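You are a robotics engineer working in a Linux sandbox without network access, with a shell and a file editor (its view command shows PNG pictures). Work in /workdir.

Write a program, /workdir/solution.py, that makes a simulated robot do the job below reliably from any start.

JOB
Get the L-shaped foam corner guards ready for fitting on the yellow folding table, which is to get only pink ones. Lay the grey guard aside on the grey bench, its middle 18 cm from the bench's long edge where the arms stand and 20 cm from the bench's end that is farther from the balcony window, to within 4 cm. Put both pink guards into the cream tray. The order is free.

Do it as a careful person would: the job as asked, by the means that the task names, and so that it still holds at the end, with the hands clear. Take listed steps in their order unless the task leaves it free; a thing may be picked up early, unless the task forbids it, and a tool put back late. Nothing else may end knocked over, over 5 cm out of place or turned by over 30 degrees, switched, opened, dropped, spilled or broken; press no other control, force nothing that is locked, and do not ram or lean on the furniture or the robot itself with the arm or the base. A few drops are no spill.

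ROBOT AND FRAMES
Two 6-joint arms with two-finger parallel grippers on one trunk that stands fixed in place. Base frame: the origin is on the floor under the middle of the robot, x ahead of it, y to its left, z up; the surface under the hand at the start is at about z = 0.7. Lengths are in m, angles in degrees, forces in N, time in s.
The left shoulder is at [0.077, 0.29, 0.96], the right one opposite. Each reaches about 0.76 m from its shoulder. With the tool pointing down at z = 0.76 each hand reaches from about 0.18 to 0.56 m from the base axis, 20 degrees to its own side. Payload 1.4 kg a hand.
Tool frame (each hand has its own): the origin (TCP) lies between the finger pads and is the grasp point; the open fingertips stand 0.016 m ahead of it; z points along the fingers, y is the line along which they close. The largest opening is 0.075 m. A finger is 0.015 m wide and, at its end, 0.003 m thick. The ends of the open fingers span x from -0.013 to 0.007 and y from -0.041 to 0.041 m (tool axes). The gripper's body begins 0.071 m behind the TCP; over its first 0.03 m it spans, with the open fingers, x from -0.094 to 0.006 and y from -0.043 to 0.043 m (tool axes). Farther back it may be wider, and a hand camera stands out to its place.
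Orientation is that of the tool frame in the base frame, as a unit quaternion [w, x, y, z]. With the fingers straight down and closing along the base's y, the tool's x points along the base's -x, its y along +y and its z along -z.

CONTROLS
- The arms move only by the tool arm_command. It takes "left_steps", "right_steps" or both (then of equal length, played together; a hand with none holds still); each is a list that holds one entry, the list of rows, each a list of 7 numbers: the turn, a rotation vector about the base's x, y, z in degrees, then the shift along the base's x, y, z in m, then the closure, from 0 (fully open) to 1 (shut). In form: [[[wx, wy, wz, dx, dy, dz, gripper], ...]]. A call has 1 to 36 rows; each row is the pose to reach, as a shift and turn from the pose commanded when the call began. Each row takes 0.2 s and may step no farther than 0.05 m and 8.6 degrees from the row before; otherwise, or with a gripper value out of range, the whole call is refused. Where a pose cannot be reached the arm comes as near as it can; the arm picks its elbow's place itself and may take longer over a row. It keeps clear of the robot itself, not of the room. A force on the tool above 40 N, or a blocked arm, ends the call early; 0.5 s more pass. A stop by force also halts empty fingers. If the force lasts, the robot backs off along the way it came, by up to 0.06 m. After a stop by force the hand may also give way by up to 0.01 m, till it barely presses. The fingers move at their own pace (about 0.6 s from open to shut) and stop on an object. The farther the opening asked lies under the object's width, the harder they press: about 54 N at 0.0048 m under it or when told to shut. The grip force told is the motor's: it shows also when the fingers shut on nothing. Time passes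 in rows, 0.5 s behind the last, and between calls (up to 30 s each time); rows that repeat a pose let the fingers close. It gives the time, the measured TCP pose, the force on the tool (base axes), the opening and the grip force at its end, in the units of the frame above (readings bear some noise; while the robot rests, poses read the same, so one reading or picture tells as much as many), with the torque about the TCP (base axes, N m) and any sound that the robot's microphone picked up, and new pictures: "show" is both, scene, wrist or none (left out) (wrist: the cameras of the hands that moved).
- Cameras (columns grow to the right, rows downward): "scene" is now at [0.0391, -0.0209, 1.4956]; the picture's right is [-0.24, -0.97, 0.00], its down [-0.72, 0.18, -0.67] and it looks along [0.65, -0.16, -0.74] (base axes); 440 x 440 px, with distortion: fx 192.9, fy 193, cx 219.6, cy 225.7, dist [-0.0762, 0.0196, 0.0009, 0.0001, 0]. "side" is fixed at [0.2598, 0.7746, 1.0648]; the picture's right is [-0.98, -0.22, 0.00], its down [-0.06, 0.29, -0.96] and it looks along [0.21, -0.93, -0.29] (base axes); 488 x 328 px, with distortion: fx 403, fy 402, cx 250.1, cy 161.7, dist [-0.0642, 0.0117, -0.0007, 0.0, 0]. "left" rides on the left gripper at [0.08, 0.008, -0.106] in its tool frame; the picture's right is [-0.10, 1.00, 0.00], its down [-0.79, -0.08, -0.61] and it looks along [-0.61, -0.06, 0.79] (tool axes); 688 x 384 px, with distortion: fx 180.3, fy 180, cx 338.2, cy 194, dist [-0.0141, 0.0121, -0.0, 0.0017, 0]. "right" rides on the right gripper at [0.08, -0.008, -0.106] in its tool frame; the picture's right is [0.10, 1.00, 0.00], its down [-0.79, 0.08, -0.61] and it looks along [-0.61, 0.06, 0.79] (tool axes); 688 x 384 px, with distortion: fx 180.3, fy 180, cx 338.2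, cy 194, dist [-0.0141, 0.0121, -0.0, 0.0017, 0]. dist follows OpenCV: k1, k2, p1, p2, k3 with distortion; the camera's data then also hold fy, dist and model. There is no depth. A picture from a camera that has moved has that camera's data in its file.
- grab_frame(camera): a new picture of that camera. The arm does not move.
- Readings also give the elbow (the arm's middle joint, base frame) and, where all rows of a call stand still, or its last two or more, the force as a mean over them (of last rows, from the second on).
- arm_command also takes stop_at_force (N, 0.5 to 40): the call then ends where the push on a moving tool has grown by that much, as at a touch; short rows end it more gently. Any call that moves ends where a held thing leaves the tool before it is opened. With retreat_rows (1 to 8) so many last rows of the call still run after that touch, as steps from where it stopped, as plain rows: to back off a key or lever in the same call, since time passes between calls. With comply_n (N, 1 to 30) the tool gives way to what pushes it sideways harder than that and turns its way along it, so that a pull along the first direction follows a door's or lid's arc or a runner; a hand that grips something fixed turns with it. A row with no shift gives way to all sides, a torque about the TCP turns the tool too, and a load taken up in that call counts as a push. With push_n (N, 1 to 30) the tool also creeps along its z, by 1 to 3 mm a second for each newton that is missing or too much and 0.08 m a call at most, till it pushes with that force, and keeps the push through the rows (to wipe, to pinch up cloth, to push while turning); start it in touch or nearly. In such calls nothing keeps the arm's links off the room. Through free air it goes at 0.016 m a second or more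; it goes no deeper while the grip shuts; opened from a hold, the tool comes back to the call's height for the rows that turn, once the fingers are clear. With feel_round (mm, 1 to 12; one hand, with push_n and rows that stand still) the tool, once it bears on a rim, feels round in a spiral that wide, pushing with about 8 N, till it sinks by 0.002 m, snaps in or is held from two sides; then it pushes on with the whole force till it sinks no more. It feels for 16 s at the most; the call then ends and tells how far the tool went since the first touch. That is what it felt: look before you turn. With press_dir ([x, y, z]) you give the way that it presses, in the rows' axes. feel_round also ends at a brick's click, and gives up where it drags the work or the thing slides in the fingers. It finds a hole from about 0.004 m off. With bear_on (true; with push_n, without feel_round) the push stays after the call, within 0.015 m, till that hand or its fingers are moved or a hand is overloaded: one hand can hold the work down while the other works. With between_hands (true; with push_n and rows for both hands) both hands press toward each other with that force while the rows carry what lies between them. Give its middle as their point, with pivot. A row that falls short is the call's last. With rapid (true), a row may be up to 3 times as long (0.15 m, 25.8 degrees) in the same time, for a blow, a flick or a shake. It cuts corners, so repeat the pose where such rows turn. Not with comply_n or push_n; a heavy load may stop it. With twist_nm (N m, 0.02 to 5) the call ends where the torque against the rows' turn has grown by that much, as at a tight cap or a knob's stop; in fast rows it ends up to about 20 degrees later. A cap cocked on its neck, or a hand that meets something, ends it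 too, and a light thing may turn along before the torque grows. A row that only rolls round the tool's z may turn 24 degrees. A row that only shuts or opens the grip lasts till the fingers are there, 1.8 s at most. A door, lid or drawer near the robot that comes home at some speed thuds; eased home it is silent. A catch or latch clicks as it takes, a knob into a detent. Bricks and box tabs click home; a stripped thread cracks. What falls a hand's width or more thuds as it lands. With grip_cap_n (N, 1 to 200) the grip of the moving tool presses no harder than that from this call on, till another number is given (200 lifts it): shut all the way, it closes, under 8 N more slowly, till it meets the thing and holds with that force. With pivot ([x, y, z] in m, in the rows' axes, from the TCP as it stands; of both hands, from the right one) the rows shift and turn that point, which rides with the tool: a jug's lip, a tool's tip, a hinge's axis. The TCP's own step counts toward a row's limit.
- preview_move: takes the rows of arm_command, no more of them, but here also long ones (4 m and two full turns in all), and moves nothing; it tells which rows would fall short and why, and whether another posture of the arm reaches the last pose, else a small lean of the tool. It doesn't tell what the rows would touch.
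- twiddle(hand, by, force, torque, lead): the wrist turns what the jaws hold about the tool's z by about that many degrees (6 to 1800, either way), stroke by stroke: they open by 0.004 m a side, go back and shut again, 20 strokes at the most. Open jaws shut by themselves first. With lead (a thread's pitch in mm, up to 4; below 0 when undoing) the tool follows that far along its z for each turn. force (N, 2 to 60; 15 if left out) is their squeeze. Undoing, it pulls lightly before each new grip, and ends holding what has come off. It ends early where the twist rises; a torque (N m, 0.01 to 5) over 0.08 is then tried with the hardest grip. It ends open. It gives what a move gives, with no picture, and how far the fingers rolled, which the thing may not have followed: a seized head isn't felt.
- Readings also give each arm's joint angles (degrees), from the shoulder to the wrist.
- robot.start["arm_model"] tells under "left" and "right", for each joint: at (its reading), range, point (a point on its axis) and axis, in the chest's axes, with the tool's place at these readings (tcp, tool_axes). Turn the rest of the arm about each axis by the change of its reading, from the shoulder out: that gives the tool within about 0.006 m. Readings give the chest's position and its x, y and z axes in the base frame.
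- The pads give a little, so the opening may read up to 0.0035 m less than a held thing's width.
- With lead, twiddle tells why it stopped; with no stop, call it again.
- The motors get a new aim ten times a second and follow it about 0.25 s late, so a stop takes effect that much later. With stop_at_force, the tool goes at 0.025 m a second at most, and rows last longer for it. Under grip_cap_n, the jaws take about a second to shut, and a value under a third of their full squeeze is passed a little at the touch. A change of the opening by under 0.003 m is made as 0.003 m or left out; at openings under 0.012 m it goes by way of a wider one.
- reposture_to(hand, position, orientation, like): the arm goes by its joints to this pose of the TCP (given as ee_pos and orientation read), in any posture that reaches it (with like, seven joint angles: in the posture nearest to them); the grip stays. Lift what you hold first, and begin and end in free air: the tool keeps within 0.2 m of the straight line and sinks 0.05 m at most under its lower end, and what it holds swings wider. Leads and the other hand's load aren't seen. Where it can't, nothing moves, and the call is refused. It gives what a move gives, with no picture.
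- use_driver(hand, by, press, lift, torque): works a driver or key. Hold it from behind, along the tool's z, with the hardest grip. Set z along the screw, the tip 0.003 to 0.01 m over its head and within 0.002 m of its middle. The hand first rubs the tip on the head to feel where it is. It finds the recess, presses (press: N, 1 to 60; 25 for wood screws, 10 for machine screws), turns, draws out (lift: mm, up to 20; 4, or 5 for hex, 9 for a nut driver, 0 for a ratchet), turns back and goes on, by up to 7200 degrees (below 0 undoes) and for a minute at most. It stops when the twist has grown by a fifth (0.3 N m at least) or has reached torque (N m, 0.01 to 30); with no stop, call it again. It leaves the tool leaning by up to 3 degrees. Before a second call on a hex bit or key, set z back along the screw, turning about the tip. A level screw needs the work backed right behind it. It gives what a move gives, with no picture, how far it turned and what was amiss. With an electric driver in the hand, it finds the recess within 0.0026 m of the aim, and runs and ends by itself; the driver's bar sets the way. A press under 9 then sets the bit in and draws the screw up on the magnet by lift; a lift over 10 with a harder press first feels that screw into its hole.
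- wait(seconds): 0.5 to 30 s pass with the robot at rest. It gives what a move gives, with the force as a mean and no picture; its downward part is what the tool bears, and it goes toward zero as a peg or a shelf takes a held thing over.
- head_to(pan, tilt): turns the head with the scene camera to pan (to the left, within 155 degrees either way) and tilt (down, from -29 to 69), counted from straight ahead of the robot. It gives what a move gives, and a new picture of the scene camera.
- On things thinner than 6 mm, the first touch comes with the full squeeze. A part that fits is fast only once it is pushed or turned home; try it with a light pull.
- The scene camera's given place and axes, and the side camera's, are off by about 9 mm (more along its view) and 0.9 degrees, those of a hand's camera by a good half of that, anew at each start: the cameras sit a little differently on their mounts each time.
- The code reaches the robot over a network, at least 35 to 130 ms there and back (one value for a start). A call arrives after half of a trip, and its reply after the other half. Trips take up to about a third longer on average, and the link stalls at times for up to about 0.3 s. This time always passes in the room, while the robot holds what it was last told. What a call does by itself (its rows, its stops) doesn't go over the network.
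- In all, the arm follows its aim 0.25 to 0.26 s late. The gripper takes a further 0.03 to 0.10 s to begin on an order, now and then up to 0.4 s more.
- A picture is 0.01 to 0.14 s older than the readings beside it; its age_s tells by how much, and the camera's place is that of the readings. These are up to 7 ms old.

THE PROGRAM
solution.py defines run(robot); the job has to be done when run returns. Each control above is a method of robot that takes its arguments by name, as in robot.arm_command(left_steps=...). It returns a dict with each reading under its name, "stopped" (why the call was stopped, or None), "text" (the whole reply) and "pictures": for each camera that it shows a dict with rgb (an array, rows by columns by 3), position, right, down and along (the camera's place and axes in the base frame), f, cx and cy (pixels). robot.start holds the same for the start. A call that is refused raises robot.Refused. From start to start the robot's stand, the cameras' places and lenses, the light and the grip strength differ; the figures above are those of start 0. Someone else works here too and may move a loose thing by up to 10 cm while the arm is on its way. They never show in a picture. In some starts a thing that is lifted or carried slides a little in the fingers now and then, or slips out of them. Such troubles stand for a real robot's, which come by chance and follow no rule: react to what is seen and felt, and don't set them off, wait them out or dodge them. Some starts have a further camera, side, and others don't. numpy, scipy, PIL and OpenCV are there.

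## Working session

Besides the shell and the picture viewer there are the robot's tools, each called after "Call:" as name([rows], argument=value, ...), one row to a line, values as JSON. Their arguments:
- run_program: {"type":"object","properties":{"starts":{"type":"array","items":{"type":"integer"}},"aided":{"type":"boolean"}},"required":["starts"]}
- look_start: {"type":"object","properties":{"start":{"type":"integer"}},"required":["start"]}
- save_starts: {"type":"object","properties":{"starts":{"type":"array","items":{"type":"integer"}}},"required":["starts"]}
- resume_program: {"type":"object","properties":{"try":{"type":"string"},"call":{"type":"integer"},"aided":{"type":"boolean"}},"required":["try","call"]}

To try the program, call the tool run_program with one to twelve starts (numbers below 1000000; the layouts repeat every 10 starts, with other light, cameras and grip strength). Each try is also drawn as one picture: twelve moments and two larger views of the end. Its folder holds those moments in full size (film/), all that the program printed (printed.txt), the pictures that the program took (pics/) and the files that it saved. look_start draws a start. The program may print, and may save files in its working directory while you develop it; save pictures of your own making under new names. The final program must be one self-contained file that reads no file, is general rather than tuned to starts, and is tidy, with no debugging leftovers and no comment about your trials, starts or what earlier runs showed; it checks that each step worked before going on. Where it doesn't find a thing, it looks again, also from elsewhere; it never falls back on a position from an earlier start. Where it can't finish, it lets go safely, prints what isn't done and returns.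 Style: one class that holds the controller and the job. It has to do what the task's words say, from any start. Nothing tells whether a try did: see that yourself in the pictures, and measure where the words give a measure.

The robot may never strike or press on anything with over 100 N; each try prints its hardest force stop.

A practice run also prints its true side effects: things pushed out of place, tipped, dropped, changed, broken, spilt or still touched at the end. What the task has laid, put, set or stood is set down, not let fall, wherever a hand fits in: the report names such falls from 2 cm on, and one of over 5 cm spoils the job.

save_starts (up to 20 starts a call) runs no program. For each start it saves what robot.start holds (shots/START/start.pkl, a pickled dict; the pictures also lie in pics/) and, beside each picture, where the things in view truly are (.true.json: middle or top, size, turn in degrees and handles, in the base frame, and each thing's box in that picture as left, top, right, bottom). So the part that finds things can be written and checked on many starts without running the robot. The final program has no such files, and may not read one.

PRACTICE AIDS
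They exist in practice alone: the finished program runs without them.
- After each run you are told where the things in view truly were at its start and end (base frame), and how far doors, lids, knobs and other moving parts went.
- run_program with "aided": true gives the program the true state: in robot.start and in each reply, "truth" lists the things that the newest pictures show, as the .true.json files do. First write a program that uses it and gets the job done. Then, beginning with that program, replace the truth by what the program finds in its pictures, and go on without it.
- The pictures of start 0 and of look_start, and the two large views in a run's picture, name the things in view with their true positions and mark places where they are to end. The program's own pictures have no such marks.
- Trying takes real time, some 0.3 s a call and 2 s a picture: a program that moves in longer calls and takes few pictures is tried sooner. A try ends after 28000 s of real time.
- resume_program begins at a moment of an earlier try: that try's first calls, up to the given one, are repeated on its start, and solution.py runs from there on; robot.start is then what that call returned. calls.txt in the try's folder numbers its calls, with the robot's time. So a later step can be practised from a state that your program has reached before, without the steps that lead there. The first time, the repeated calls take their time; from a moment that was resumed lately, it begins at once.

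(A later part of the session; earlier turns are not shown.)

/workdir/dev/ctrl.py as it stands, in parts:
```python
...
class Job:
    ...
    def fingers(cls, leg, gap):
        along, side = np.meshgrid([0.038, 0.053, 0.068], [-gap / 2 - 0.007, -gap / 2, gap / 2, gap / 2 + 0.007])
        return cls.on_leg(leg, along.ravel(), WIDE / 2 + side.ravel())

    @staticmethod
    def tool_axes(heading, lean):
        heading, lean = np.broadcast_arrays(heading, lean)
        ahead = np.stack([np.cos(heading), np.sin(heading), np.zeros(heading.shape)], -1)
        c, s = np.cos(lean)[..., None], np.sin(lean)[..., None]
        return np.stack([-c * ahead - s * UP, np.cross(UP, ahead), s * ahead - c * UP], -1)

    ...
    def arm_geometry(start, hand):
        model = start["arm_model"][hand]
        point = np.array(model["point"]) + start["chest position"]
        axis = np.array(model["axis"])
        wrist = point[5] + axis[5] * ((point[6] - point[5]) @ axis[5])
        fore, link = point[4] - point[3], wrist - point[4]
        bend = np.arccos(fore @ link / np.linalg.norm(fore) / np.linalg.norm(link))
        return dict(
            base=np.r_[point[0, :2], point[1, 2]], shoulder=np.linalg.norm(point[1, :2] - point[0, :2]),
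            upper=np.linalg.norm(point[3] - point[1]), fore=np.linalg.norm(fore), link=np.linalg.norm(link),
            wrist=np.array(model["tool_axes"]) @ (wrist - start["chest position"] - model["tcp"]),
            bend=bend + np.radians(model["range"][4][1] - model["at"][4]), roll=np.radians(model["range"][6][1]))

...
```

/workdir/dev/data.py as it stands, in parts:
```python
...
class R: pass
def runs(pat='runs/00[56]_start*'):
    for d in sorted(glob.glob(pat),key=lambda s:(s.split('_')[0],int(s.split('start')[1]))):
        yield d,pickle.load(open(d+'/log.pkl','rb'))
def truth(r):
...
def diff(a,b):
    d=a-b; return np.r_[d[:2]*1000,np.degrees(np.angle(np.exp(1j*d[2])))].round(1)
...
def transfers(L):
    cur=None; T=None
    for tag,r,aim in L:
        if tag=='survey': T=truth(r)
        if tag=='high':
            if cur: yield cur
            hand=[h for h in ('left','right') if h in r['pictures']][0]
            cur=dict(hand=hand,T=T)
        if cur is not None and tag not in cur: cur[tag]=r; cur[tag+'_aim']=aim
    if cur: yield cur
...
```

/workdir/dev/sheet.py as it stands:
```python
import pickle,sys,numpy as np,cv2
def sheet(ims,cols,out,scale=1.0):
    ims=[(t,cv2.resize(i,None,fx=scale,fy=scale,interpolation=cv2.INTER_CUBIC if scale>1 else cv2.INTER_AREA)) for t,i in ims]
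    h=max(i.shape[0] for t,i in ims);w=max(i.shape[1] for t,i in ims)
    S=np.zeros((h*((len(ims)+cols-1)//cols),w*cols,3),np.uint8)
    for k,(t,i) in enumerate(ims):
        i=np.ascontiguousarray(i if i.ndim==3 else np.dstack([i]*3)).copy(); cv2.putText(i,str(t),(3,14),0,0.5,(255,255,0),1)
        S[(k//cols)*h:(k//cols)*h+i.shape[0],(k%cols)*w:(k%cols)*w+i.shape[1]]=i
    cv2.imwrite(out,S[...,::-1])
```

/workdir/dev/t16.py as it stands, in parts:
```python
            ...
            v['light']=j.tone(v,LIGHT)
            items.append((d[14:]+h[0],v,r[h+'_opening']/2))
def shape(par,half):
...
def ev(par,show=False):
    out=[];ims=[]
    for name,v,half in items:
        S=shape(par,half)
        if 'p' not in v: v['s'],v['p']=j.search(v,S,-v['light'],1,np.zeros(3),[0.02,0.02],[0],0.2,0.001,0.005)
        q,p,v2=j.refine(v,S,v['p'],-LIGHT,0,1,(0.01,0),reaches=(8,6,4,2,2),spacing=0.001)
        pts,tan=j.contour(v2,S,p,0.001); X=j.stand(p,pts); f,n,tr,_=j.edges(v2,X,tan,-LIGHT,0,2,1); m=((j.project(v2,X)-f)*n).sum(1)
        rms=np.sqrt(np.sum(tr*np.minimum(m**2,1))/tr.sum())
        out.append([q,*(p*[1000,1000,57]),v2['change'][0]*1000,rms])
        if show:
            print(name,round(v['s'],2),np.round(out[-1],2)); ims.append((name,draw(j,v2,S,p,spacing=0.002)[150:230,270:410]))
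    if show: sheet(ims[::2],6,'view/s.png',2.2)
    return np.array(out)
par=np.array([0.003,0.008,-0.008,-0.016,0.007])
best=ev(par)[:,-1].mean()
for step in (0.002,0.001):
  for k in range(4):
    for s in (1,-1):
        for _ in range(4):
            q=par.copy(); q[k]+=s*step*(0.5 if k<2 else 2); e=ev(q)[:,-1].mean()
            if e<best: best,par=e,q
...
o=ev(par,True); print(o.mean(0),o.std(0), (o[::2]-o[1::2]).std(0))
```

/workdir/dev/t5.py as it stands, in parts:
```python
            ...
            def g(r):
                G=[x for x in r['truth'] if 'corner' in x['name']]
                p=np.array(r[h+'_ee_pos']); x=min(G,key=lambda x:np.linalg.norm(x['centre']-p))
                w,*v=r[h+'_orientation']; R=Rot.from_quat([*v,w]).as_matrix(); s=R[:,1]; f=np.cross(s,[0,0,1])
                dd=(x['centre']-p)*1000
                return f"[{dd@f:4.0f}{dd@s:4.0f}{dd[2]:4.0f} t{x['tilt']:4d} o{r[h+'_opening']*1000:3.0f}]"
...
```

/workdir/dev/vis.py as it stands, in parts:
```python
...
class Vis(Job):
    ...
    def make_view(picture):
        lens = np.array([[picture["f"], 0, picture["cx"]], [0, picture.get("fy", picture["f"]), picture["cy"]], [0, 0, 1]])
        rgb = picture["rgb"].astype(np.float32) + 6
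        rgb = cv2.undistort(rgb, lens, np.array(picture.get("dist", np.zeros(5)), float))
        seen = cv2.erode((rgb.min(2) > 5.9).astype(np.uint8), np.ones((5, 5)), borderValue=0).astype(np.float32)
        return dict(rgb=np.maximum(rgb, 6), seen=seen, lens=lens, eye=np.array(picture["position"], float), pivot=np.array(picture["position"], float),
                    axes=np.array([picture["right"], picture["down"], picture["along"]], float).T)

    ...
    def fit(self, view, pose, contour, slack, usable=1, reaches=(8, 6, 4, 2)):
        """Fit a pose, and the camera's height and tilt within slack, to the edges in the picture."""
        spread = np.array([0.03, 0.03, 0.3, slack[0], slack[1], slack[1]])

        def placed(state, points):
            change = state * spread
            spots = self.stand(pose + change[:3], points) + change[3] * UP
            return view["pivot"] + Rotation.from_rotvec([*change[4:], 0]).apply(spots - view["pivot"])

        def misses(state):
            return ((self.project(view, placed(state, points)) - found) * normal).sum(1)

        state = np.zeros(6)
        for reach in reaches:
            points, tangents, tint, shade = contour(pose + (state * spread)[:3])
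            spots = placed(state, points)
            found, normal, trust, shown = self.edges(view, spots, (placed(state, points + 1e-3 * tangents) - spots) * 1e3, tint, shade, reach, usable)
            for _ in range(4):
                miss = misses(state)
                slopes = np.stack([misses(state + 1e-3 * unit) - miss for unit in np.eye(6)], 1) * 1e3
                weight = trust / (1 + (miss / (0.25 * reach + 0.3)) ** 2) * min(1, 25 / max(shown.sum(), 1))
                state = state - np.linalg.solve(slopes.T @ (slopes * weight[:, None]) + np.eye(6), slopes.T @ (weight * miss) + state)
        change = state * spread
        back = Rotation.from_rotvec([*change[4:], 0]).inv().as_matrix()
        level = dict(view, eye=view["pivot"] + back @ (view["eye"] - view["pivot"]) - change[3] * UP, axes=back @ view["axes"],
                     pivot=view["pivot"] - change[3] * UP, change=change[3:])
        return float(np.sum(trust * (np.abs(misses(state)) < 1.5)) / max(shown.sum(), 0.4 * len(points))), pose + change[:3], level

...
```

View /workdir/view/s.png

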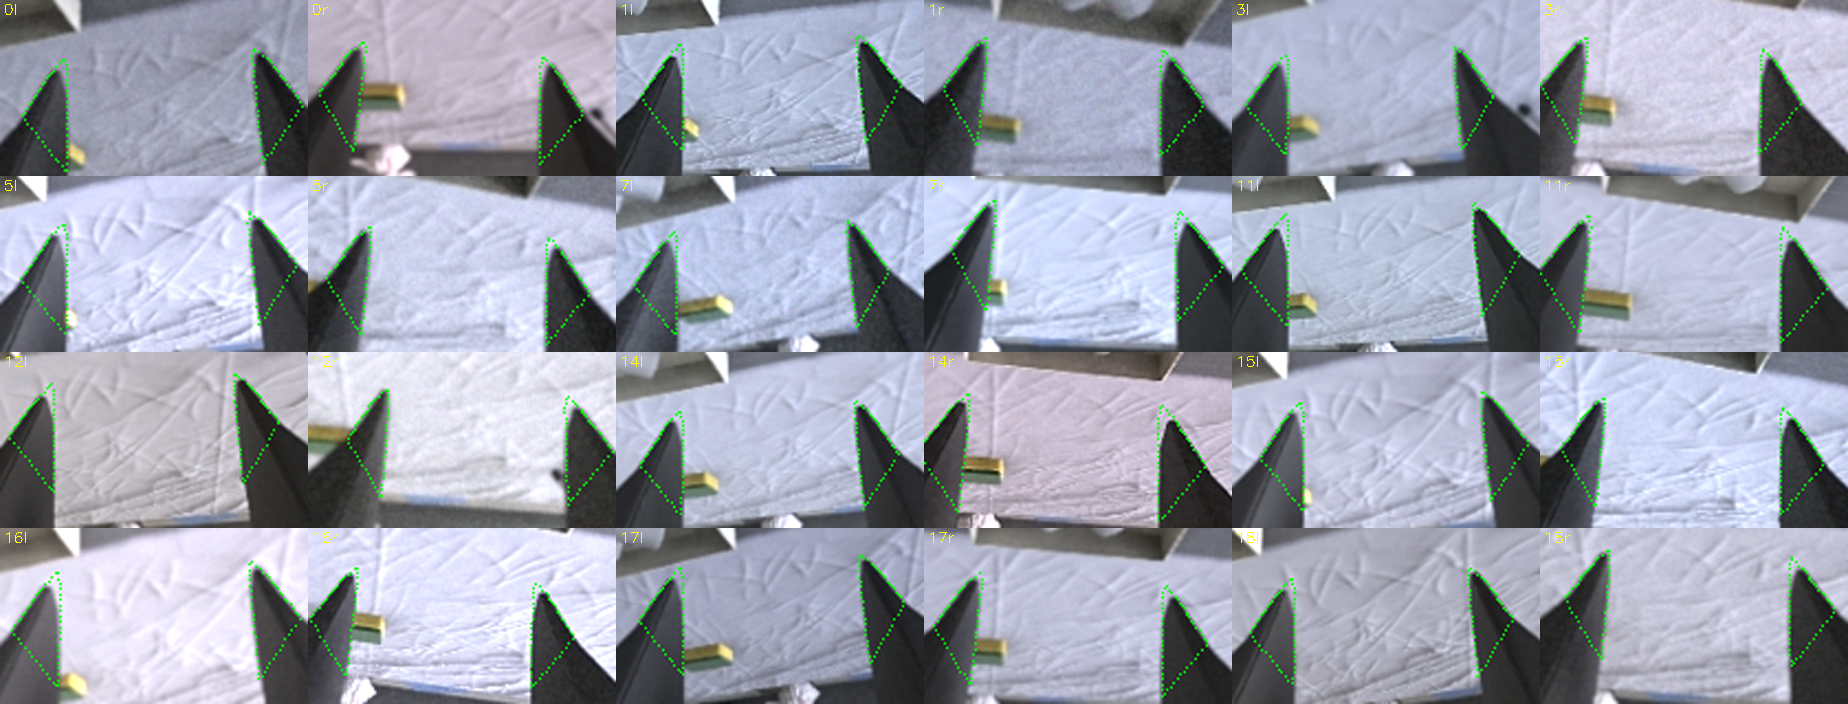

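```bash
cd /workdir && python3 - <<'E'
s=open('dev/vis.py').read()
s=s.replace("np.array([0.03, 0.03, 0.3, slack[0], slack[1], slack[1]])","np.array([0.03, 0.03, slack[2] if len(slack) > 2 else 0.3, slack[0], slack[1], slack[1]])")
open('dev/vis.py','w').write(s)
s=open('dev/t16.py').read()
s=s.replace("(0.01,0),reaches","(0.01,0,0.005),reaches")
s=s.replace("rms=np.sqrt(np.sum(tr*np.minimum(m**2,1))/tr.sum())","k=pts[:,2]<0.0279; k|=False; rms=np.sqrt(np.mean(np.where(tr>0.5,np.minimum(m**2,2),2)[k&(pts[:,2]<0.024)]))")
s=s.replace("for k in range(4):","for k in range(5):").replace("step*(0.5 if k<2 else 2)","step*(0.5 if k in (0,1,4) else 1.5)").replace("for step in (0.002,0.001)","for step in (0.002,0.001,0.001)")
s=s.replace("best=ev(par)[:,-1].mean()","cost=lambda o:o[:,-1].mean()+0.01*(o[:,[1,4]].mean(0)**2).sum()\nbest=cost(ev(par))").replace("e=ev(q)[:,-1].mean()","e=cost(ev(q))")
open('dev/t16.py','w').write(s)
E
python3 dev/t16.py
```

```text
[  4.   7.  -2. -22.   7.] 0.5587468294918757
[  3.5   7.   -2.  -23.5   7.5] 0.5034532598678689
[  3.   7.  -2. -25.   8.] 0.48222392608525977
0l 0.4 [ 0.69 -1.96 -3.09  0.01 10.61  0.3 ]
0l 0.41 [ 0.67 -1.61 -3.18  0.01 10.24  0.28]
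0r 0.47 [ 0.65 -3.03  1.94 -0.03  2.44  0.37]
0r 0.46 [ 0.64 -2.95  2.   -0.03  2.6   0.47]
1l 0.57 [ 0.68 -2.39  0.02 -0.03 -0.76  0.39]
1l 0.54 [ 0.65 -2.32 -0.35 -0.03 -0.5   0.43]
1r 0.54 [ 0.69 -1.95 -0.89 -0.03 -0.2   0.45]
1r 0.53 [ 0.67 -1.87 -0.67 -0.01  0.38  0.44]
3l 0.55 [ 0.67 -8.58  6.09 -0.01 -4.    0.38]
3l 0.5 [ 0.65 -8.45  5.8  -0.01 -4.12  0.36]
3r 0.53 [ 0.69 -2.22  5.55  0.01 -0.64  0.33]
3r 0.52 [ 0.66 -2.32  5.36  0.02 -1.2   0.4 ]
5l 0.46 [ 0.69  1.32 -1.04  0.01  7.33  0.17]
5l 0.44 [ 0.66  1.15 -1.36 -0.    7.35  0.33]
5r 0.52 [ 0.67 -6.16  0.09 -0.02  2.62  0.4 ]
5r 0.49 [ 0.62 -5.97 -0.03 -0.01  2.19  0.4 ]
7l 0.51 [ 0.7  -5.99  2.65  0.02 -0.75  0.32]
7l 0.45 [ 0.67 -5.82  2.51  0.02 -0.23  0.44]
7r 0.54 [ 0.67  4.37 -3.14 -0.02  1.81  0.33]
7r 0.47 [ 0.64  4.69 -3.23 -0.01  2.17  0.48]
11l 0.46 [0.68 3.71 1.6  0.06 6.25 0.37]
11l 0.44 [0.65 4.15 1.83 0.05 5.89 0.44]
11r 0.39 [ 0.69  2.43  1.59 -0.01 10.91  0.15]
11r 0.39 [ 0.67  2.86  1.68  0.   10.84  0.31]
12l 0.53 [0.66 4.81 2.7  0.01 1.85 0.42]
12l 0.54 [ 0.68  4.64  2.51 -0.    1.86  0.27]
12r 0.52 [ 0.68  0.03 -7.33  0.   -0.29  0.34]
12r 0.49 [ 0.61 -0.11 -7.39 -0.   -0.32  0.54]
14l 0.52 [ 0.68 -6.61  1.07  0.    1.08  0.29]
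14l 0.46 [ 0.64 -6.38  1.16  0.    1.48  0.4 ]
14r 0.39 [ 0.7   1.22  3.41 -0.01 11.34  0.34]
14r 0.36 [ 0.64  1.4   3.4  -0.01 11.18  0.48]
15l 0.51 [ 0.68 -1.47 -2.17 -0.02  3.54  0.29]
15l 0.49 [ 0.69 -1.55 -2.14 -0.01  3.39  0.28]
15r 0.51 [ 0.69 -3.85 -1.33 -0.01  2.11  0.2 ]
15r 0.51 [ 0.71 -3.93 -0.93 -0.    1.45  0.25]
16l 0.37 [ 0.66  3.94 -0.33 -0.   11.23  0.4 ]
16l 0.38 [ 0.65  4.13 -0.2  -0.02 11.42  0.45]
16r 0.5 [ 0.68 -4.07  4.38 -0.03  0.66  0.32]
16r 0.47 [ 0.68 -4.08  4.23 -0.02  0.42  0.49]
17l 0.51 [ 0.67  0.15 -1.18  0.06  0.56  0.41]
17l 0.46 [ 0.65 -0.05 -1.62  0.04  0.28  0.39]
17r 0.45 [ 0.63 -0.95  0.2  -0.04  6.84  0.42]
17r 0.41 [ 0.64 -0.86  0.14 -0.02  6.61  0.53]
18l 0.53 [ 0.69 -3.02  0.85  0.03  2.23  0.24]
18l 0.49 [ 0.66 -3.29  0.94  0.03  1.91  0.37]
18r 0.57 [ 0.63  6.02 -2.37  0.04 -1.06  0.52]
18r 0.55 [ 0.63  5.75 -2.2   0.03 -1.32  0.61]
[ 0.665 -0.981  0.365 -0.     3.118  0.375] [0.022 3.843 2.934 0.023 4.31  0.095] [0.023 0.206 0.198 0.011 0.324 0.081]
```

View /workdir/view/s.png

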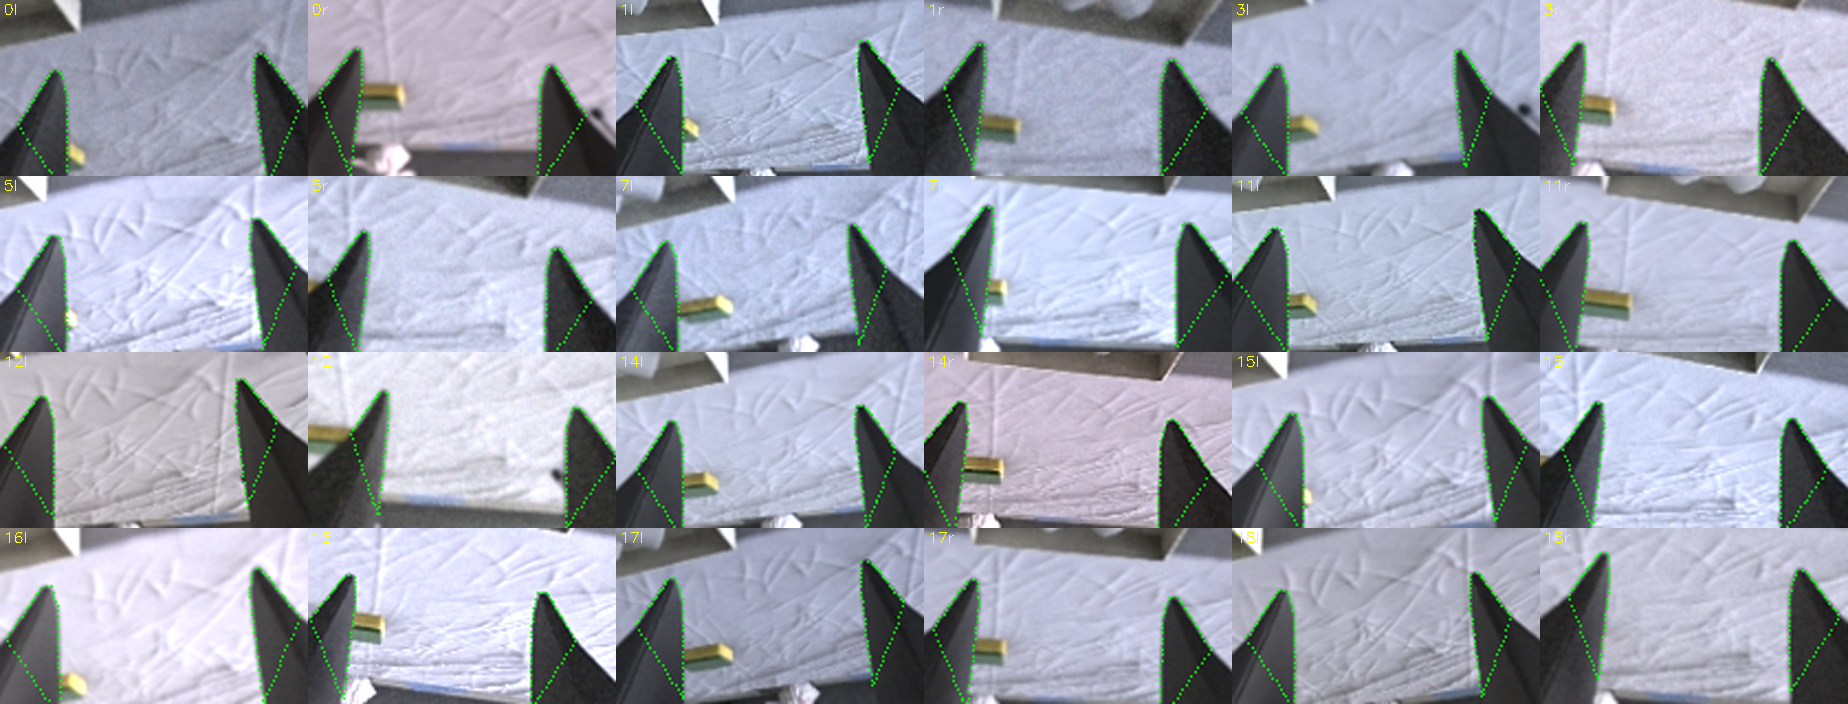

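```bash
cd /workdir && cat > dev/core.py <<'E'
"""Lay the grey corner guard aside on the bench and put both pink guards into the tray.

The head camera finds the bench, the tray and the guards by their colours and outlines. One guard
is moved at a time, guided by the hand's camera, and the bench is looked over again after each move.
A pose is (x, y, turn) in the base frame; a guard at turn 0 opens toward +x.
"""
import cv2
import numpy as np
from scipy import ndimage
from scipy.spatial.transform import Rotation

UP = np.array([0.0, 0.0, 1.0])
TOP = 0.70

# Sizes of the things. SECTION is the cut through a guard's leg, as (inward, up).
BENCH = np.array([0.29, 1.21])
TRAY, RIM = np.array([0.17, 0.19]), 0.035
APEX, BEVEL, LEG, WIDE, TALL = -0.0392, 0.0097, 0.0657, 0.0348, 0.034
SECTION = np.array([[34.8, 27.2], [27, 34], [17.2, 33.6], [9.3, 30.7], [2.8, 25.3],
                    [0, 17], [1, 7.6], [7.5, 0.2], [17.2, 0], [22.4, 8]]) / 1000

# The grey guard's place, from the bench's near edge and its right end: the window is on the left.
ASIDE = np.array([0.18, 0.20])
ASIDE_TOLERANCE = 0.028

# The hand in tool axes; a finger's y counts from its pad.
FINGERTIP = np.array([[8, 0.4, 16], [8, 3.4, 16], [-2, 0.4, 16], [9, 7.4, -12], [9, 0.4, -12], [-25, 0.4, -12]]) / 1000
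FINGER = np.vstack([FINGERTIP, [[x, y, -0.057] for x in (-0.05, 0.02) for y in (0, 0.028)]])
PALM = np.array([[x, y, z] for x in (-0.094, 0.02) for y in (-0.06, 0.06) for z in (-0.09, -0.06)])

# A guard is held across one leg. A grip is (hand, leg, flip, lean).
GRIP_AT, GRIP_HEIGHT, GRIP_FORCE = np.array([0.0106, 0.0252]), 0.022, 9
FULL_OPEN, PICK_OPEN, DROP_OPEN, HELD = 0.075, 0.066, 0.046, (0.010, 0.042)
LEANS = np.radians([10, 15, 20, 25, 30])
CARRY = 0.065

# Colour mixes, and for each kind of outline the mix that is higher inside and the weight of plain shading.
LIGHT, RED, YELLOW = np.array([1, 1, 1]) / 3, np.array([1, -1, 0]), np.array([0, 1, -1])
CONTRAST = {"pink": (2 * RED, 0.2), "grey in tray": (-3 * YELLOW, 0.5), "grey": (0.4 * LIGHT, 0.6),
            "tray": (3 * YELLOW + 0.5 * LIGHT, 0), "fingers": (-LIGHT, 0)}
HEAD_VIEWS = [(-8, 55), (-25, 50), (10, 50), (-8, 42), (-8, 66)]
ROUNDS = 20


class GuardSorter:
    def __init__(self, robot):
        self.robot = robot
        self.reading = robot.start
        self.aim = {hand: self.tool(hand) for hand in ("left", "right")}
        self.gap = {hand: FULL_OPEN for hand in self.aim}
        self.arms = {hand: self.arm_geometry(robot.start, hand) for hand in self.aim}
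        self.mount = {}
        self.head_offset = np.zeros(3)
        self.bench = self.tray = self.grey = self.slipped = None
        self.pinks = []
        self.guard_shape = [
            np.c_[self.on_leg(leg, np.r_[np.maximum(SECTION[:, 0], BEVEL), np.full(len(SECTION), LEG)], np.tile(SECTION[:, 0], 2)),
                  np.tile(SECTION[:, 1], 2)] for leg in (1, -1)]
        self.guard_outline = np.vstack([
            self.on_leg(leg, [0.006, 0.026, 0.046, LEG, LEG, LEG], [0, 0, 0, 0, WIDE / 2, WIDE]) for leg in (1, -1)])

    # Geometry on the bench

    @staticmethod
    def to_world(pose, points):
        pose = np.asarray(pose)
        c, s = np.cos(pose[..., 2, None]), np.sin(pose[..., 2, None])
        x, y = points[..., 0], points[..., 1]
        return np.stack([pose[..., 0, None] + c * x - s * y, pose[..., 1, None] + s * x + c * y], -1)

    @staticmethod
    def to_local(pose, points):
        c, s = np.cos(pose[2]), np.sin(pose[2])
        return (points - pose[:2]) @ np.array([[c, -s], [s, c]])

    @staticmethod
    def apart(first, second):
        return np.linalg.norm(first[..., :2] - second[..., :2], axis=-1)

    @staticmethod
    def turned(first, second):
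        return np.abs(np.angle(np.exp(1j * (first[..., 2] - second[..., 2]))))

    @staticmethod
    def on_leg(leg, along, inward):
        along, inward = np.broadcast_arrays(along, inward)
        return np.stack([APEX + (along + inward) / np.sqrt(2), leg * (along - inward) / np.sqrt(2)], -1)

    @staticmethod
    def box_shape(size, height):
        return [np.array([[x * size[0], y * size[1], z] for x in (-0.5, 0.5) for y in (-0.5, 0.5) for z in (0, height)])]

    def stand(self, pose, points):
        return np.c_[self.to_world(pose, points), points[:, 2] + TOP]

    def box_distance(self, pose, size, points):
        beyond = np.abs(self.to_local(pose, points)) - np.asarray(size) / 2
        return np.linalg.norm(np.maximum(beyond, 0), axis=-1) + np.minimum(beyond.max(-1), 0)

    def guard_distance(self, pose, points):
        local = self.to_local(pose, points)
        legs = [np.r_[self.on_leg(leg, LEG / 2, WIDE / 2), leg * np.pi / 4] for leg in (1, -1)]
        return np.minimum(*[self.box_distance(leg, (LEG, WIDE), local) for leg in legs])

    def in_tray(self, pose):
        return self.box_distance(self.tray, TRAY, self.to_world(pose, self.guard_outline)).max() < 0.008

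    def aside(self):
        return np.r_[self.to_world(self.bench, (ASIDE - BENCH / 2)[None])[0], self.bench[2]]

    # Pictures

    @staticmethod
    def make_view(picture, shift):
        lens = np.array([[picture["f"], 0, picture["cx"]], [0, picture.get("fy", picture["f"]), picture["cy"]], [0, 0, 1]])
        rgb = cv2.undistort(picture["rgb"].astype(np.float32) + 6, lens, np.array(picture.get("dist", np.zeros(5)), float))
        seen = cv2.erode(np.uint8(rgb.min(2) > 5.9), np.ones((5, 5)), borderValue=0) > 0
        eye = np.array(picture["position"]) + shift
        axes = np.array([picture["right"], picture["down"], picture["along"]], float).T
        return dict(rgb=np.maximum(rgb, 6), seen=seen, lens=lens, eye=eye, axes=axes, pivot=eye, rise=0, slack=(0, 0))

    @staticmethod
    def project(view, points):
        local = (points - view["eye"]) @ view["axes"]
        return (local / np.maximum(local[..., 2:], 1e-3)) @ view["lens"][:2].T

    @staticmethod
    def cast(view, points, height):
        eye = view["eye"]
        return eye[:2] + (points - eye)[:, :2] * ((height - eye[2]) / (points[:, 2:] - eye[2]))

    @staticmethod
    def sample(image, pixels):
        return cv2.remap(np.float32(image), np.float32(np.clip(pixels, -1e4, 1e4)), None, cv2.INTER_LINEAR)

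    def flat_pixels(self, view, frame, xs, ys, height=TOP):
        """Pixels of a level grid, with its rows along ys and its columns along xs."""
        grid = np.stack(np.meshgrid(xs, ys), -1)
        return self.project(view, np.dstack([self.to_world(frame, grid), np.full(grid.shape[:2], height)]))

    def cover(self, view, parts, grow):
        mask = np.zeros(view["seen"].shape, np.uint8)
        for part in parts:
            corners = np.clip(self.project(view, part), -5000, 5000)
            cv2.fillConvexPoly(mask, cv2.convexHull(np.int32(np.round(corners))), 1)
        return cv2.dilate(mask, np.ones((2 * grow + 1,) * 2)) > 0

    def silhouette(self, view, shape, pose, grow):
        return self.cover(view, [self.stand(pose, part) for part in shape], grow)

    def add_features(self, view):
        """Make maps in which each kind of thing stands out, with the bench's top as the neutral colour."""
        pixels = self.flat_pixels(view, self.bench, *np.linspace(-0.45, 0.45, 60) * BENCH[:, None])
        shown = self.sample(view["seen"], pixels) > 0.99
        colours = self.sample(cv2.GaussianBlur(view["rgb"], (0, 0), 2), pixels)[shown] if shown.any() else view["rgb"][view["seen"]]
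        tint = cv2.GaussianBlur(view["rgb"], (0, 0), 0.8) / np.median(colours, 0)
        tone = np.log(tint)
        view["features"] = {
            "pink": np.clip(np.minimum(tone @ RED, 0.7 * tint @ RED) / 0.1, 0, 2.2),
            "tray": np.clip(tint @ YELLOW / 0.05, -1, 3),
            "grey in tray": -tone @ YELLOW / 0.04,
            "grey": tone @ LIGHT / 0.15,
            "fingers": -tone @ LIGHT / 0.2}
        view["pink"] = cv2.dilate(np.uint8(view["features"]["pink"] > 1.3), np.ones((3, 3))) > 0
        return view

    @staticmethod
    def masked(view, usable):
        return dict(view, seen=view["seen"] & usable)

    def search(self, view, shape, kind, frame, span, turns, cell=0.003):
        """Find the pose near frame at which the shape stands out best from a band around it."""
        height = TOP + TALL / 2
        radius = int((np.linalg.norm(shape[0][:, :2], axis=1).max() + 0.06) / cell)
        count = np.int32(np.asarray(span) / cell)
        pixels = self.flat_pixels(view, frame, *[np.arange(-n - radius, n + radius + 1) * cell for n in count], height)
        weight, value = self.sample(view["seen"], pixels), self.sample(view["features"][kind], pixels)
        value -= np.sum(value * weight) / (weight.sum() + 1e-6)
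        layers = weight, weight * value, weight * value ** 2
        best = -1.0, frame
        for turn in turns:
            inner = np.zeros((2 * radius + 1,) * 2, np.uint8)
            for part in shape:
                shadow = self.to_local(frame, self.cast(view, self.stand(frame + [0, 0, turn], part), height))
                cv2.fillConvexPoly(inner, cv2.convexHull(np.int32((shadow / cell + radius) * 16)), 1, shift=4)
            band = (cv2.distanceTransform(1 - inner, cv2.DIST_L2, 5) < 0.012 / cell) & (inner == 0)
            sums = np.array([[cv2.matchTemplate(layer, np.float32(region / max(region.sum(), 1)), cv2.TM_CCORR)
                              for region in (inner, band)] for layer in layers])
            share = np.maximum(sums[0], 1e-3)
            mean = sums[1] / share
            scatter = np.maximum(sums[2] / share - mean ** 2, 0).sum(0)
            step = mean[0] - mean[1]
            score = step / np.sqrt(step ** 2 + 2 * scatter + 1) * np.minimum(share[0] / 0.6, 1) * np.minimum(share[1] / 0.35, 1)
            row, column = np.unravel_index(score.argmax(), score.shape)
            if score[row, column] > best[0]:
                place = self.to_world(frame, (np.array([[column, row]]) - count) * cell)[0]
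                best = float(score[row, column]), np.r_[place, frame[2] + turn]
        return best

    def contour(self, view, shape, pose):
        """Points and tangents, in the shape's own frame, along its outline as the camera sees it."""
        shadows = [np.float32(self.cast(view, self.stand(pose, part), TOP)) for part in shape]
        points, tangents = [], []
        for index, part in enumerate(shape):
            corners = cv2.convexHull(shadows[index], returnPoints=False).ravel()
            loop = part[np.r_[corners, corners[0]]]
            lengths = np.linalg.norm(np.diff(loop, axis=0), axis=1) + 1e-9
            ends = np.cumsum(lengths)
            marks = (np.arange(80) + 0.5) / 80 * ends[-1]
            side = np.searchsorted(ends, marks)
            along = (loop[side + 1] - loop[side]) / lengths[side, None]
            spots = loop[side + 1] - along * (ends[side] - marks)[:, None]
            keep = np.ones(len(spots), bool)
            for other in shadows[:index] + shadows[index + 1:]:
                hull = cv2.convexHull(other)
                keep &= [cv2.pointPolygonTest(hull, spot, True) < -0.001 for spot in self.cast(view, self.stand(pose, spots), TOP).tolist()]
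            points.append(spots[keep])
            tangents.append(along[keep])
        return np.vstack(points), np.vstack(tangents)

    def edges(self, view, points, ahead, mix, shade, reach):
        """Look across an outline for its edges: their pixels, normals, trust and which are in sight."""
        pixels = self.project(view, points)
        along = self.project(view, ahead) - pixels
        along /= np.linalg.norm(along, axis=1, keepdims=True) + 1e-9
        normal = along[:, ::-1] * [-1, 1]
        offsets = np.arange(-reach - 2, reach + 2.1, 0.5)
        line = pixels[:, None] + offsets[:, None] * normal[:, None]
        colours = np.mean([self.sample(view["rgb"], line + k * along[:, None]) for k in range(-2, 3)], 0)
        slope = -2 * ndimage.gaussian_filter1d(colours, 1.6, axis=1, order=1, mode="nearest") / (colours.mean(1, keepdims=True) + 1)
        seen = self.sample(view["seen"], line) > 0.99
        strength = seen * (np.maximum((slope * mix[..., None, :]).sum(-1), 0) + shade * np.abs(slope @ LIGHT))
        peak = 4 + (strength * (1 - 0.5 * (offsets / (reach + 2)) ** 2))[:, 4:-4].argmax(1)
        before, top, after = (strength[np.arange(len(peak)), peak + k] for k in (-1, 0, 1))
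        shift = np.clip(0.5 * (before - after) / (before - 2 * top + after - 1e-9), -1, 1)
        shown = seen[:, np.abs(offsets) <= 2].all(1)
        trust = np.clip(top / 0.06, 0, 1) * (top >= np.maximum(before, after)) * shown
        return pixels + (offsets[peak] + 0.5 * shift)[:, None] * normal, normal, trust, shown

    def fit(self, view, pose, outline, reach, rise=0, swing=0.3):
        """Fit a pose to the edges, and with it the camera's height and tilt within the view's slack.

        Returns the share of the outline that lies on edges, the pose and the levelled view.
        """
        spread = np.array([0.03, 0.03, swing, view["slack"][0], view["slack"][1], view["slack"][1]]) + 1e-7

        def placed(state, points):
            change = state * spread
            spots = self.stand(pose + change[:3], points) + change[3] * UP
            return view["pivot"] + Rotation.from_rotvec([*change[4:], 0]).apply(spots - view["pivot"])

        def misses(state):
            return ((self.project(view, placed(state, points)) - found) * normal).sum(1)

        state = np.array([0, 0, 0, rise, 0, 0]) / spread
        for reach in np.round(np.linspace(max(reach, 2), 2, 5)):
            points, tangents, mix, shade = outline(pose + (state * spread)[:3])
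            found, normal, trust, shown = self.edges(
                view, placed(state, points), placed(state, points + 1e-4 * tangents), mix, shade, reach)
            for _ in range(3):
                miss = misses(state)
                slopes = np.stack([misses(state + 1e-3 * unit) - miss for unit in np.eye(6)], 1) * 1e3
                weight = trust / (1 + (miss / (0.25 * reach + 0.3)) ** 2) * 25 / max(shown.sum(), 25)
                state -= np.linalg.solve(slopes.T @ (slopes * weight[:, None]) + np.eye(6), slopes.T @ (weight * miss) + state)
        quality = np.sum(trust * (np.abs(misses(state)) < 1.5)) / max(shown.sum(), 0.4 * len(points))
        change = state * spread
        back = Rotation.from_rotvec([*change[4:], 0]).inv().as_matrix()
        eye = view["pivot"] + back @ (view["eye"] - view["pivot"]) - change[3] * UP
        return quality, pose + change[:3], dict(view, eye=eye, axes=back @ view["axes"], rise=change[3], slack=(0, 0))

    def refine(self, view, shape, kind, poses, swing=0.3):
        """The best fit from these first poses, each tried a little nearer and farther where the view is unsure."""
        def outline(pose):
            return *self.contour(view, shape, pose), *CONTRAST[kind]

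        fits = []
        for pose in poses:
            ray = np.r_[pose[:2], TOP + TALL / 2] - view["eye"]
            reach = 0.009 * view["lens"][0, 0] / np.linalg.norm(ray)
            for rise in np.unique(np.array([-1.3, 0, 1.3]) * view["slack"][0]):
                fits.append(self.fit(view, pose + ray * [1, 1, 0] * rise / ray[2], outline, reach, rise, swing))
        return max(fits, key=lambda fit: fit[0])

    # The head camera

    def find_bench_corner(self, view, cell=0.004):
        """The bench's near right corner: the floor is yellower than its top, the cloth behind it lighter."""
        tone = np.log(cv2.GaussianBlur(view["rgb"], (0, 0), 0.8))
        yellow, light = tone @ YELLOW, tone @ LIGHT
        xs, ys, width = np.arange(0.1, 1.0, cell), np.arange(-0.95, 0.45, cell), int(round(BENCH[0] / cell))
        options = []
        for turn in np.radians(np.arange(-30, 31)):
            pixels = self.flat_pixels(view, [0, 0, turn], xs, ys[ys > -0.4][::3])
            tones, seen = self.sample(np.dstack([yellow, light]), pixels), self.sample(view["seen"], pixels) > 0.99
            step = (tones[:, 3:] - tones[:, :-3]) * (seen[:, 3:] & seen[:, :-3])[..., None]
            near, far = np.clip(step / [-0.06, 0.3], -1, 1).mean(0).T
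            score = ndimage.maximum_filter1d(near, 7)[:-width] + far[width:]
            options.append((score.max(), turn, score.argmax() + 2))
        _, turn, edge = max(options)
        pixels = self.flat_pixels(view, [0, 0, turn], xs[edge + 3:edge + width - 3], ys)
        lanes = np.array([lane.mean(1) for lane in np.array_split(self.sample(yellow, pixels), 8, axis=1)])
        steps = sum(ndimage.correlate1d(lanes, np.r_[np.ones(n), 0, -np.ones(n)] / n, axis=1, mode="nearest") for n in (5, 30))
        seen = ndimage.minimum_filter1d(self.sample(view["seen"], pixels).min(1), 61)
        end = (np.sort(steps, 0)[:2].mean(0) * seen).argmax()
        return np.r_[self.to_world([0, 0, turn], np.array([[xs[edge], ys[end]]]))[0], turn]

    @staticmethod
    def bench_outline(_pose):
        corners = np.array([[-1, 1, 0], [-1, -1, 0], [1, -1, 0], [1, 1, 0]]) * np.r_[BENCH / 2, 0]
        sides = zip(corners, np.roll(corners, -1, 0), (70, 35, 70, 20), (LIGHT, -3 * YELLOW, -LIGHT, -LIGHT))
        rows = [(start + share * (end - start), end - start, mix)
                for start, end, count, mix in sides for share in np.linspace(0.04, 0.96, count)]
        return *(np.array(column) for column in zip(*rows)), 0

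    def spot(self, view, shape, kind, frame, span, turns):
        """Search a whole region for a thing: how well it stands out, and its pose."""
        score, pose = self.search(view, shape, kind, frame, span, turns)
        quality, pose, _ = self.refine(view, shape, kind, [pose])
        return min(score, quality + 0.15), pose

    def read_bench(self, picture):
        """Add what this picture shows to the things that are still missing."""
        view = dict(self.make_view(picture, self.head_offset), slack=(0.012, 0.012))
        corner = self.find_bench_corner(view)
        quality, bench, view = self.fit(view, np.r_[self.to_world(corner, BENCH[None] / 2)[0], corner[2]], self.bench_outline, 5)
        if quality < 0.6:
            return
        self.bench = bench if self.bench is None else self.bench
        view = self.add_features(view)
        dull, tray_shape = self.masked(view, ~view["pink"]), self.box_shape(TRAY, RIM)
        around = np.radians(np.arange(0, 360, 15))
        if self.tray is None:
            score, tray = self.spot(dull, tray_shape, "tray", bench, (0.1, 0.5), np.radians(np.arange(-90, 90, 6)))
            if score < 0.55:
                return
            self.tray = tray
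        while len(self.pinks) < 2:
            for pink in self.pinks:
                view = self.masked(view, ~self.silhouette(view, self.guard_shape, pink, 1))
            score, pink = self.spot(view, self.guard_shape, "pink", bench, BENCH / 2 + 0.02, around)
            if score < 0.45:
                break
            self.pinks.append(pink)
        if self.grey is None:
            inside = self.masked(dull, self.silhouette(view, tray_shape, self.tray, 0))
            outside = self.masked(dull, self.silhouette(view, self.box_shape(BENCH - 0.015, 0), bench, 0)
                                  & ~self.silhouette(view, tray_shape, self.tray, 2))
            score, grey = max(self.spot(inside, self.guard_shape, "grey in tray", self.tray, TRAY / 2 - 0.015, around),
                              self.spot(outside, self.guard_shape, "grey", bench, BENCH / 2, around), key=lambda found: found[0])
            self.grey = grey if score > 0.55 else None

    def survey(self):
        """With both hands out of the way, find everything afresh, turning the head while something is missing."""
        for hand in self.arms:
            self.park(hand)
        self.bench = self.tray = self.grey = None
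        self.pinks = []
        for pan, tilt in HEAD_VIEWS:
            self.reading = self.robot.head_to(pan=pan, tilt=tilt)
            self.read_bench(self.reading["pictures"]["scene"])
            if self.grey is not None and len(self.pinks) == 2:
                break

    # The hand cameras

    def calibrate(self, hand):
        """Find how the camera sits on the hand, from its own fingertips seen against the light cloth."""
        side = 1 if hand == "left" else -1
        self.gap[hand] = PICK_OPEN
        self.mount[hand] = np.zeros(3)
        for back, heading in ((0.05, 0.1), (0.02, -0.1)):
            place = np.array([self.bench[0] - back, side * 0.1, TOP + 0.2])
            self.move(hand, [(place, self.tool_axes(-side * heading, LEANS[-1]))], 0.045, show="wrist")
            place, axes = self.tool(hand)
            view = self.add_features(self.make_view(self.reading["pictures"][hand], 0))
            upright, origin = np.array([1, -1, -1]), (TOP + FINGERTIP[0, 2]) * UP
            view.update(eye=(view["eye"] - place) @ axes * upright + origin, axes=(axes * upright).T @ view["axes"], slack=(0.008, 0))
            shape = [finger * upright + origin - TOP * UP for finger in self.finger_pair(hand, FINGERTIP)]
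            _, pose = self.search(view, shape, "fingers", np.zeros(3), (0.02, 0.02), [0])
            quality, pose, view = self.refine(view, shape, "fingers", [pose], swing=0.005)
            if quality > 0.5:
                self.mount[hand] = -np.r_[pose[:2], view["rise"]] * upright
                return

    def finger_pair(self, hand, finger):
        finger = finger + [0, self.reading[hand + "_opening"] / 2, 0]
        return [finger, finger * [1, -1, 1]]

    def hand_view(self, hand):
        place, axes = self.tool(hand)
        view = dict(self.make_view(self.reading["pictures"][hand], axes @ self.mount[hand]), pivot=place, slack=(0.006, 0.04))
        hidden = self.cover(view, [place + part @ axes.T for part in self.finger_pair(hand, FINGER) + [PALM]], 4)
        return self.add_features(self.masked(view, ~hidden))

    def sight_guard(self, hand, kind, guess, span, others):
        """A guard's pose and the bench's height as this hand has to aim at them, or None."""
        view = self.hand_view(hand)
        for other in others:
            view = self.masked(view, ~self.silhouette(view, self.guard_shape, other, 2))
        if kind == "grey" and self.in_tray(guess):
            kind = "grey in tray"
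        _, pose = self.search(view, self.guard_shape, kind, guess, (span, span), np.radians(np.arange(-30, 31, 10)))
        quality, pose, view = self.refine(view, self.guard_shape, kind, [pose, guess])
        return (pose, view["rise"]) if quality > 0.55 else None

    def sight_tray(self, hand, guess, held):
        """The tray's pose as this hand has to aim at it while it holds a guard, or None."""
        view = self.hand_view(hand)
        lifted = self.tool(hand)[0][2] - TOP - GRIP_HEIGHT
        view = self.masked(view, ~view["pink"] & ~self.silhouette(view, [part + lifted * UP for part in self.guard_shape], held, 8))
        shape = self.box_shape(TRAY, RIM)
        _, pose = self.search(view, shape, "tray", guess, (0.04, 0.04), np.radians([-6, 0, 6]))
        quality, pose, _ = self.refine(view, shape, "tray", [pose, guess], swing=0.1)
        return pose if quality > 0.5 else None

    # Reach

    @staticmethod
    def arm_geometry(start, hand):
        model = start["arm_model"][hand]
        point, axis = np.array(model["point"]) + start["chest position"], np.array(model["axis"])
        wrist = point[5] + axis[5] * ((point[6] - point[5]) @ axis[5])
        fore, link = point[4] - point[3], wrist - point[4]
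        bend = np.arccos(fore @ link / np.linalg.norm(fore) / np.linalg.norm(link))
        return dict(
            base=np.r_[point[0, :2], point[1, 2]], shoulder=np.linalg.norm(point[1, :2] - point[0, :2]),
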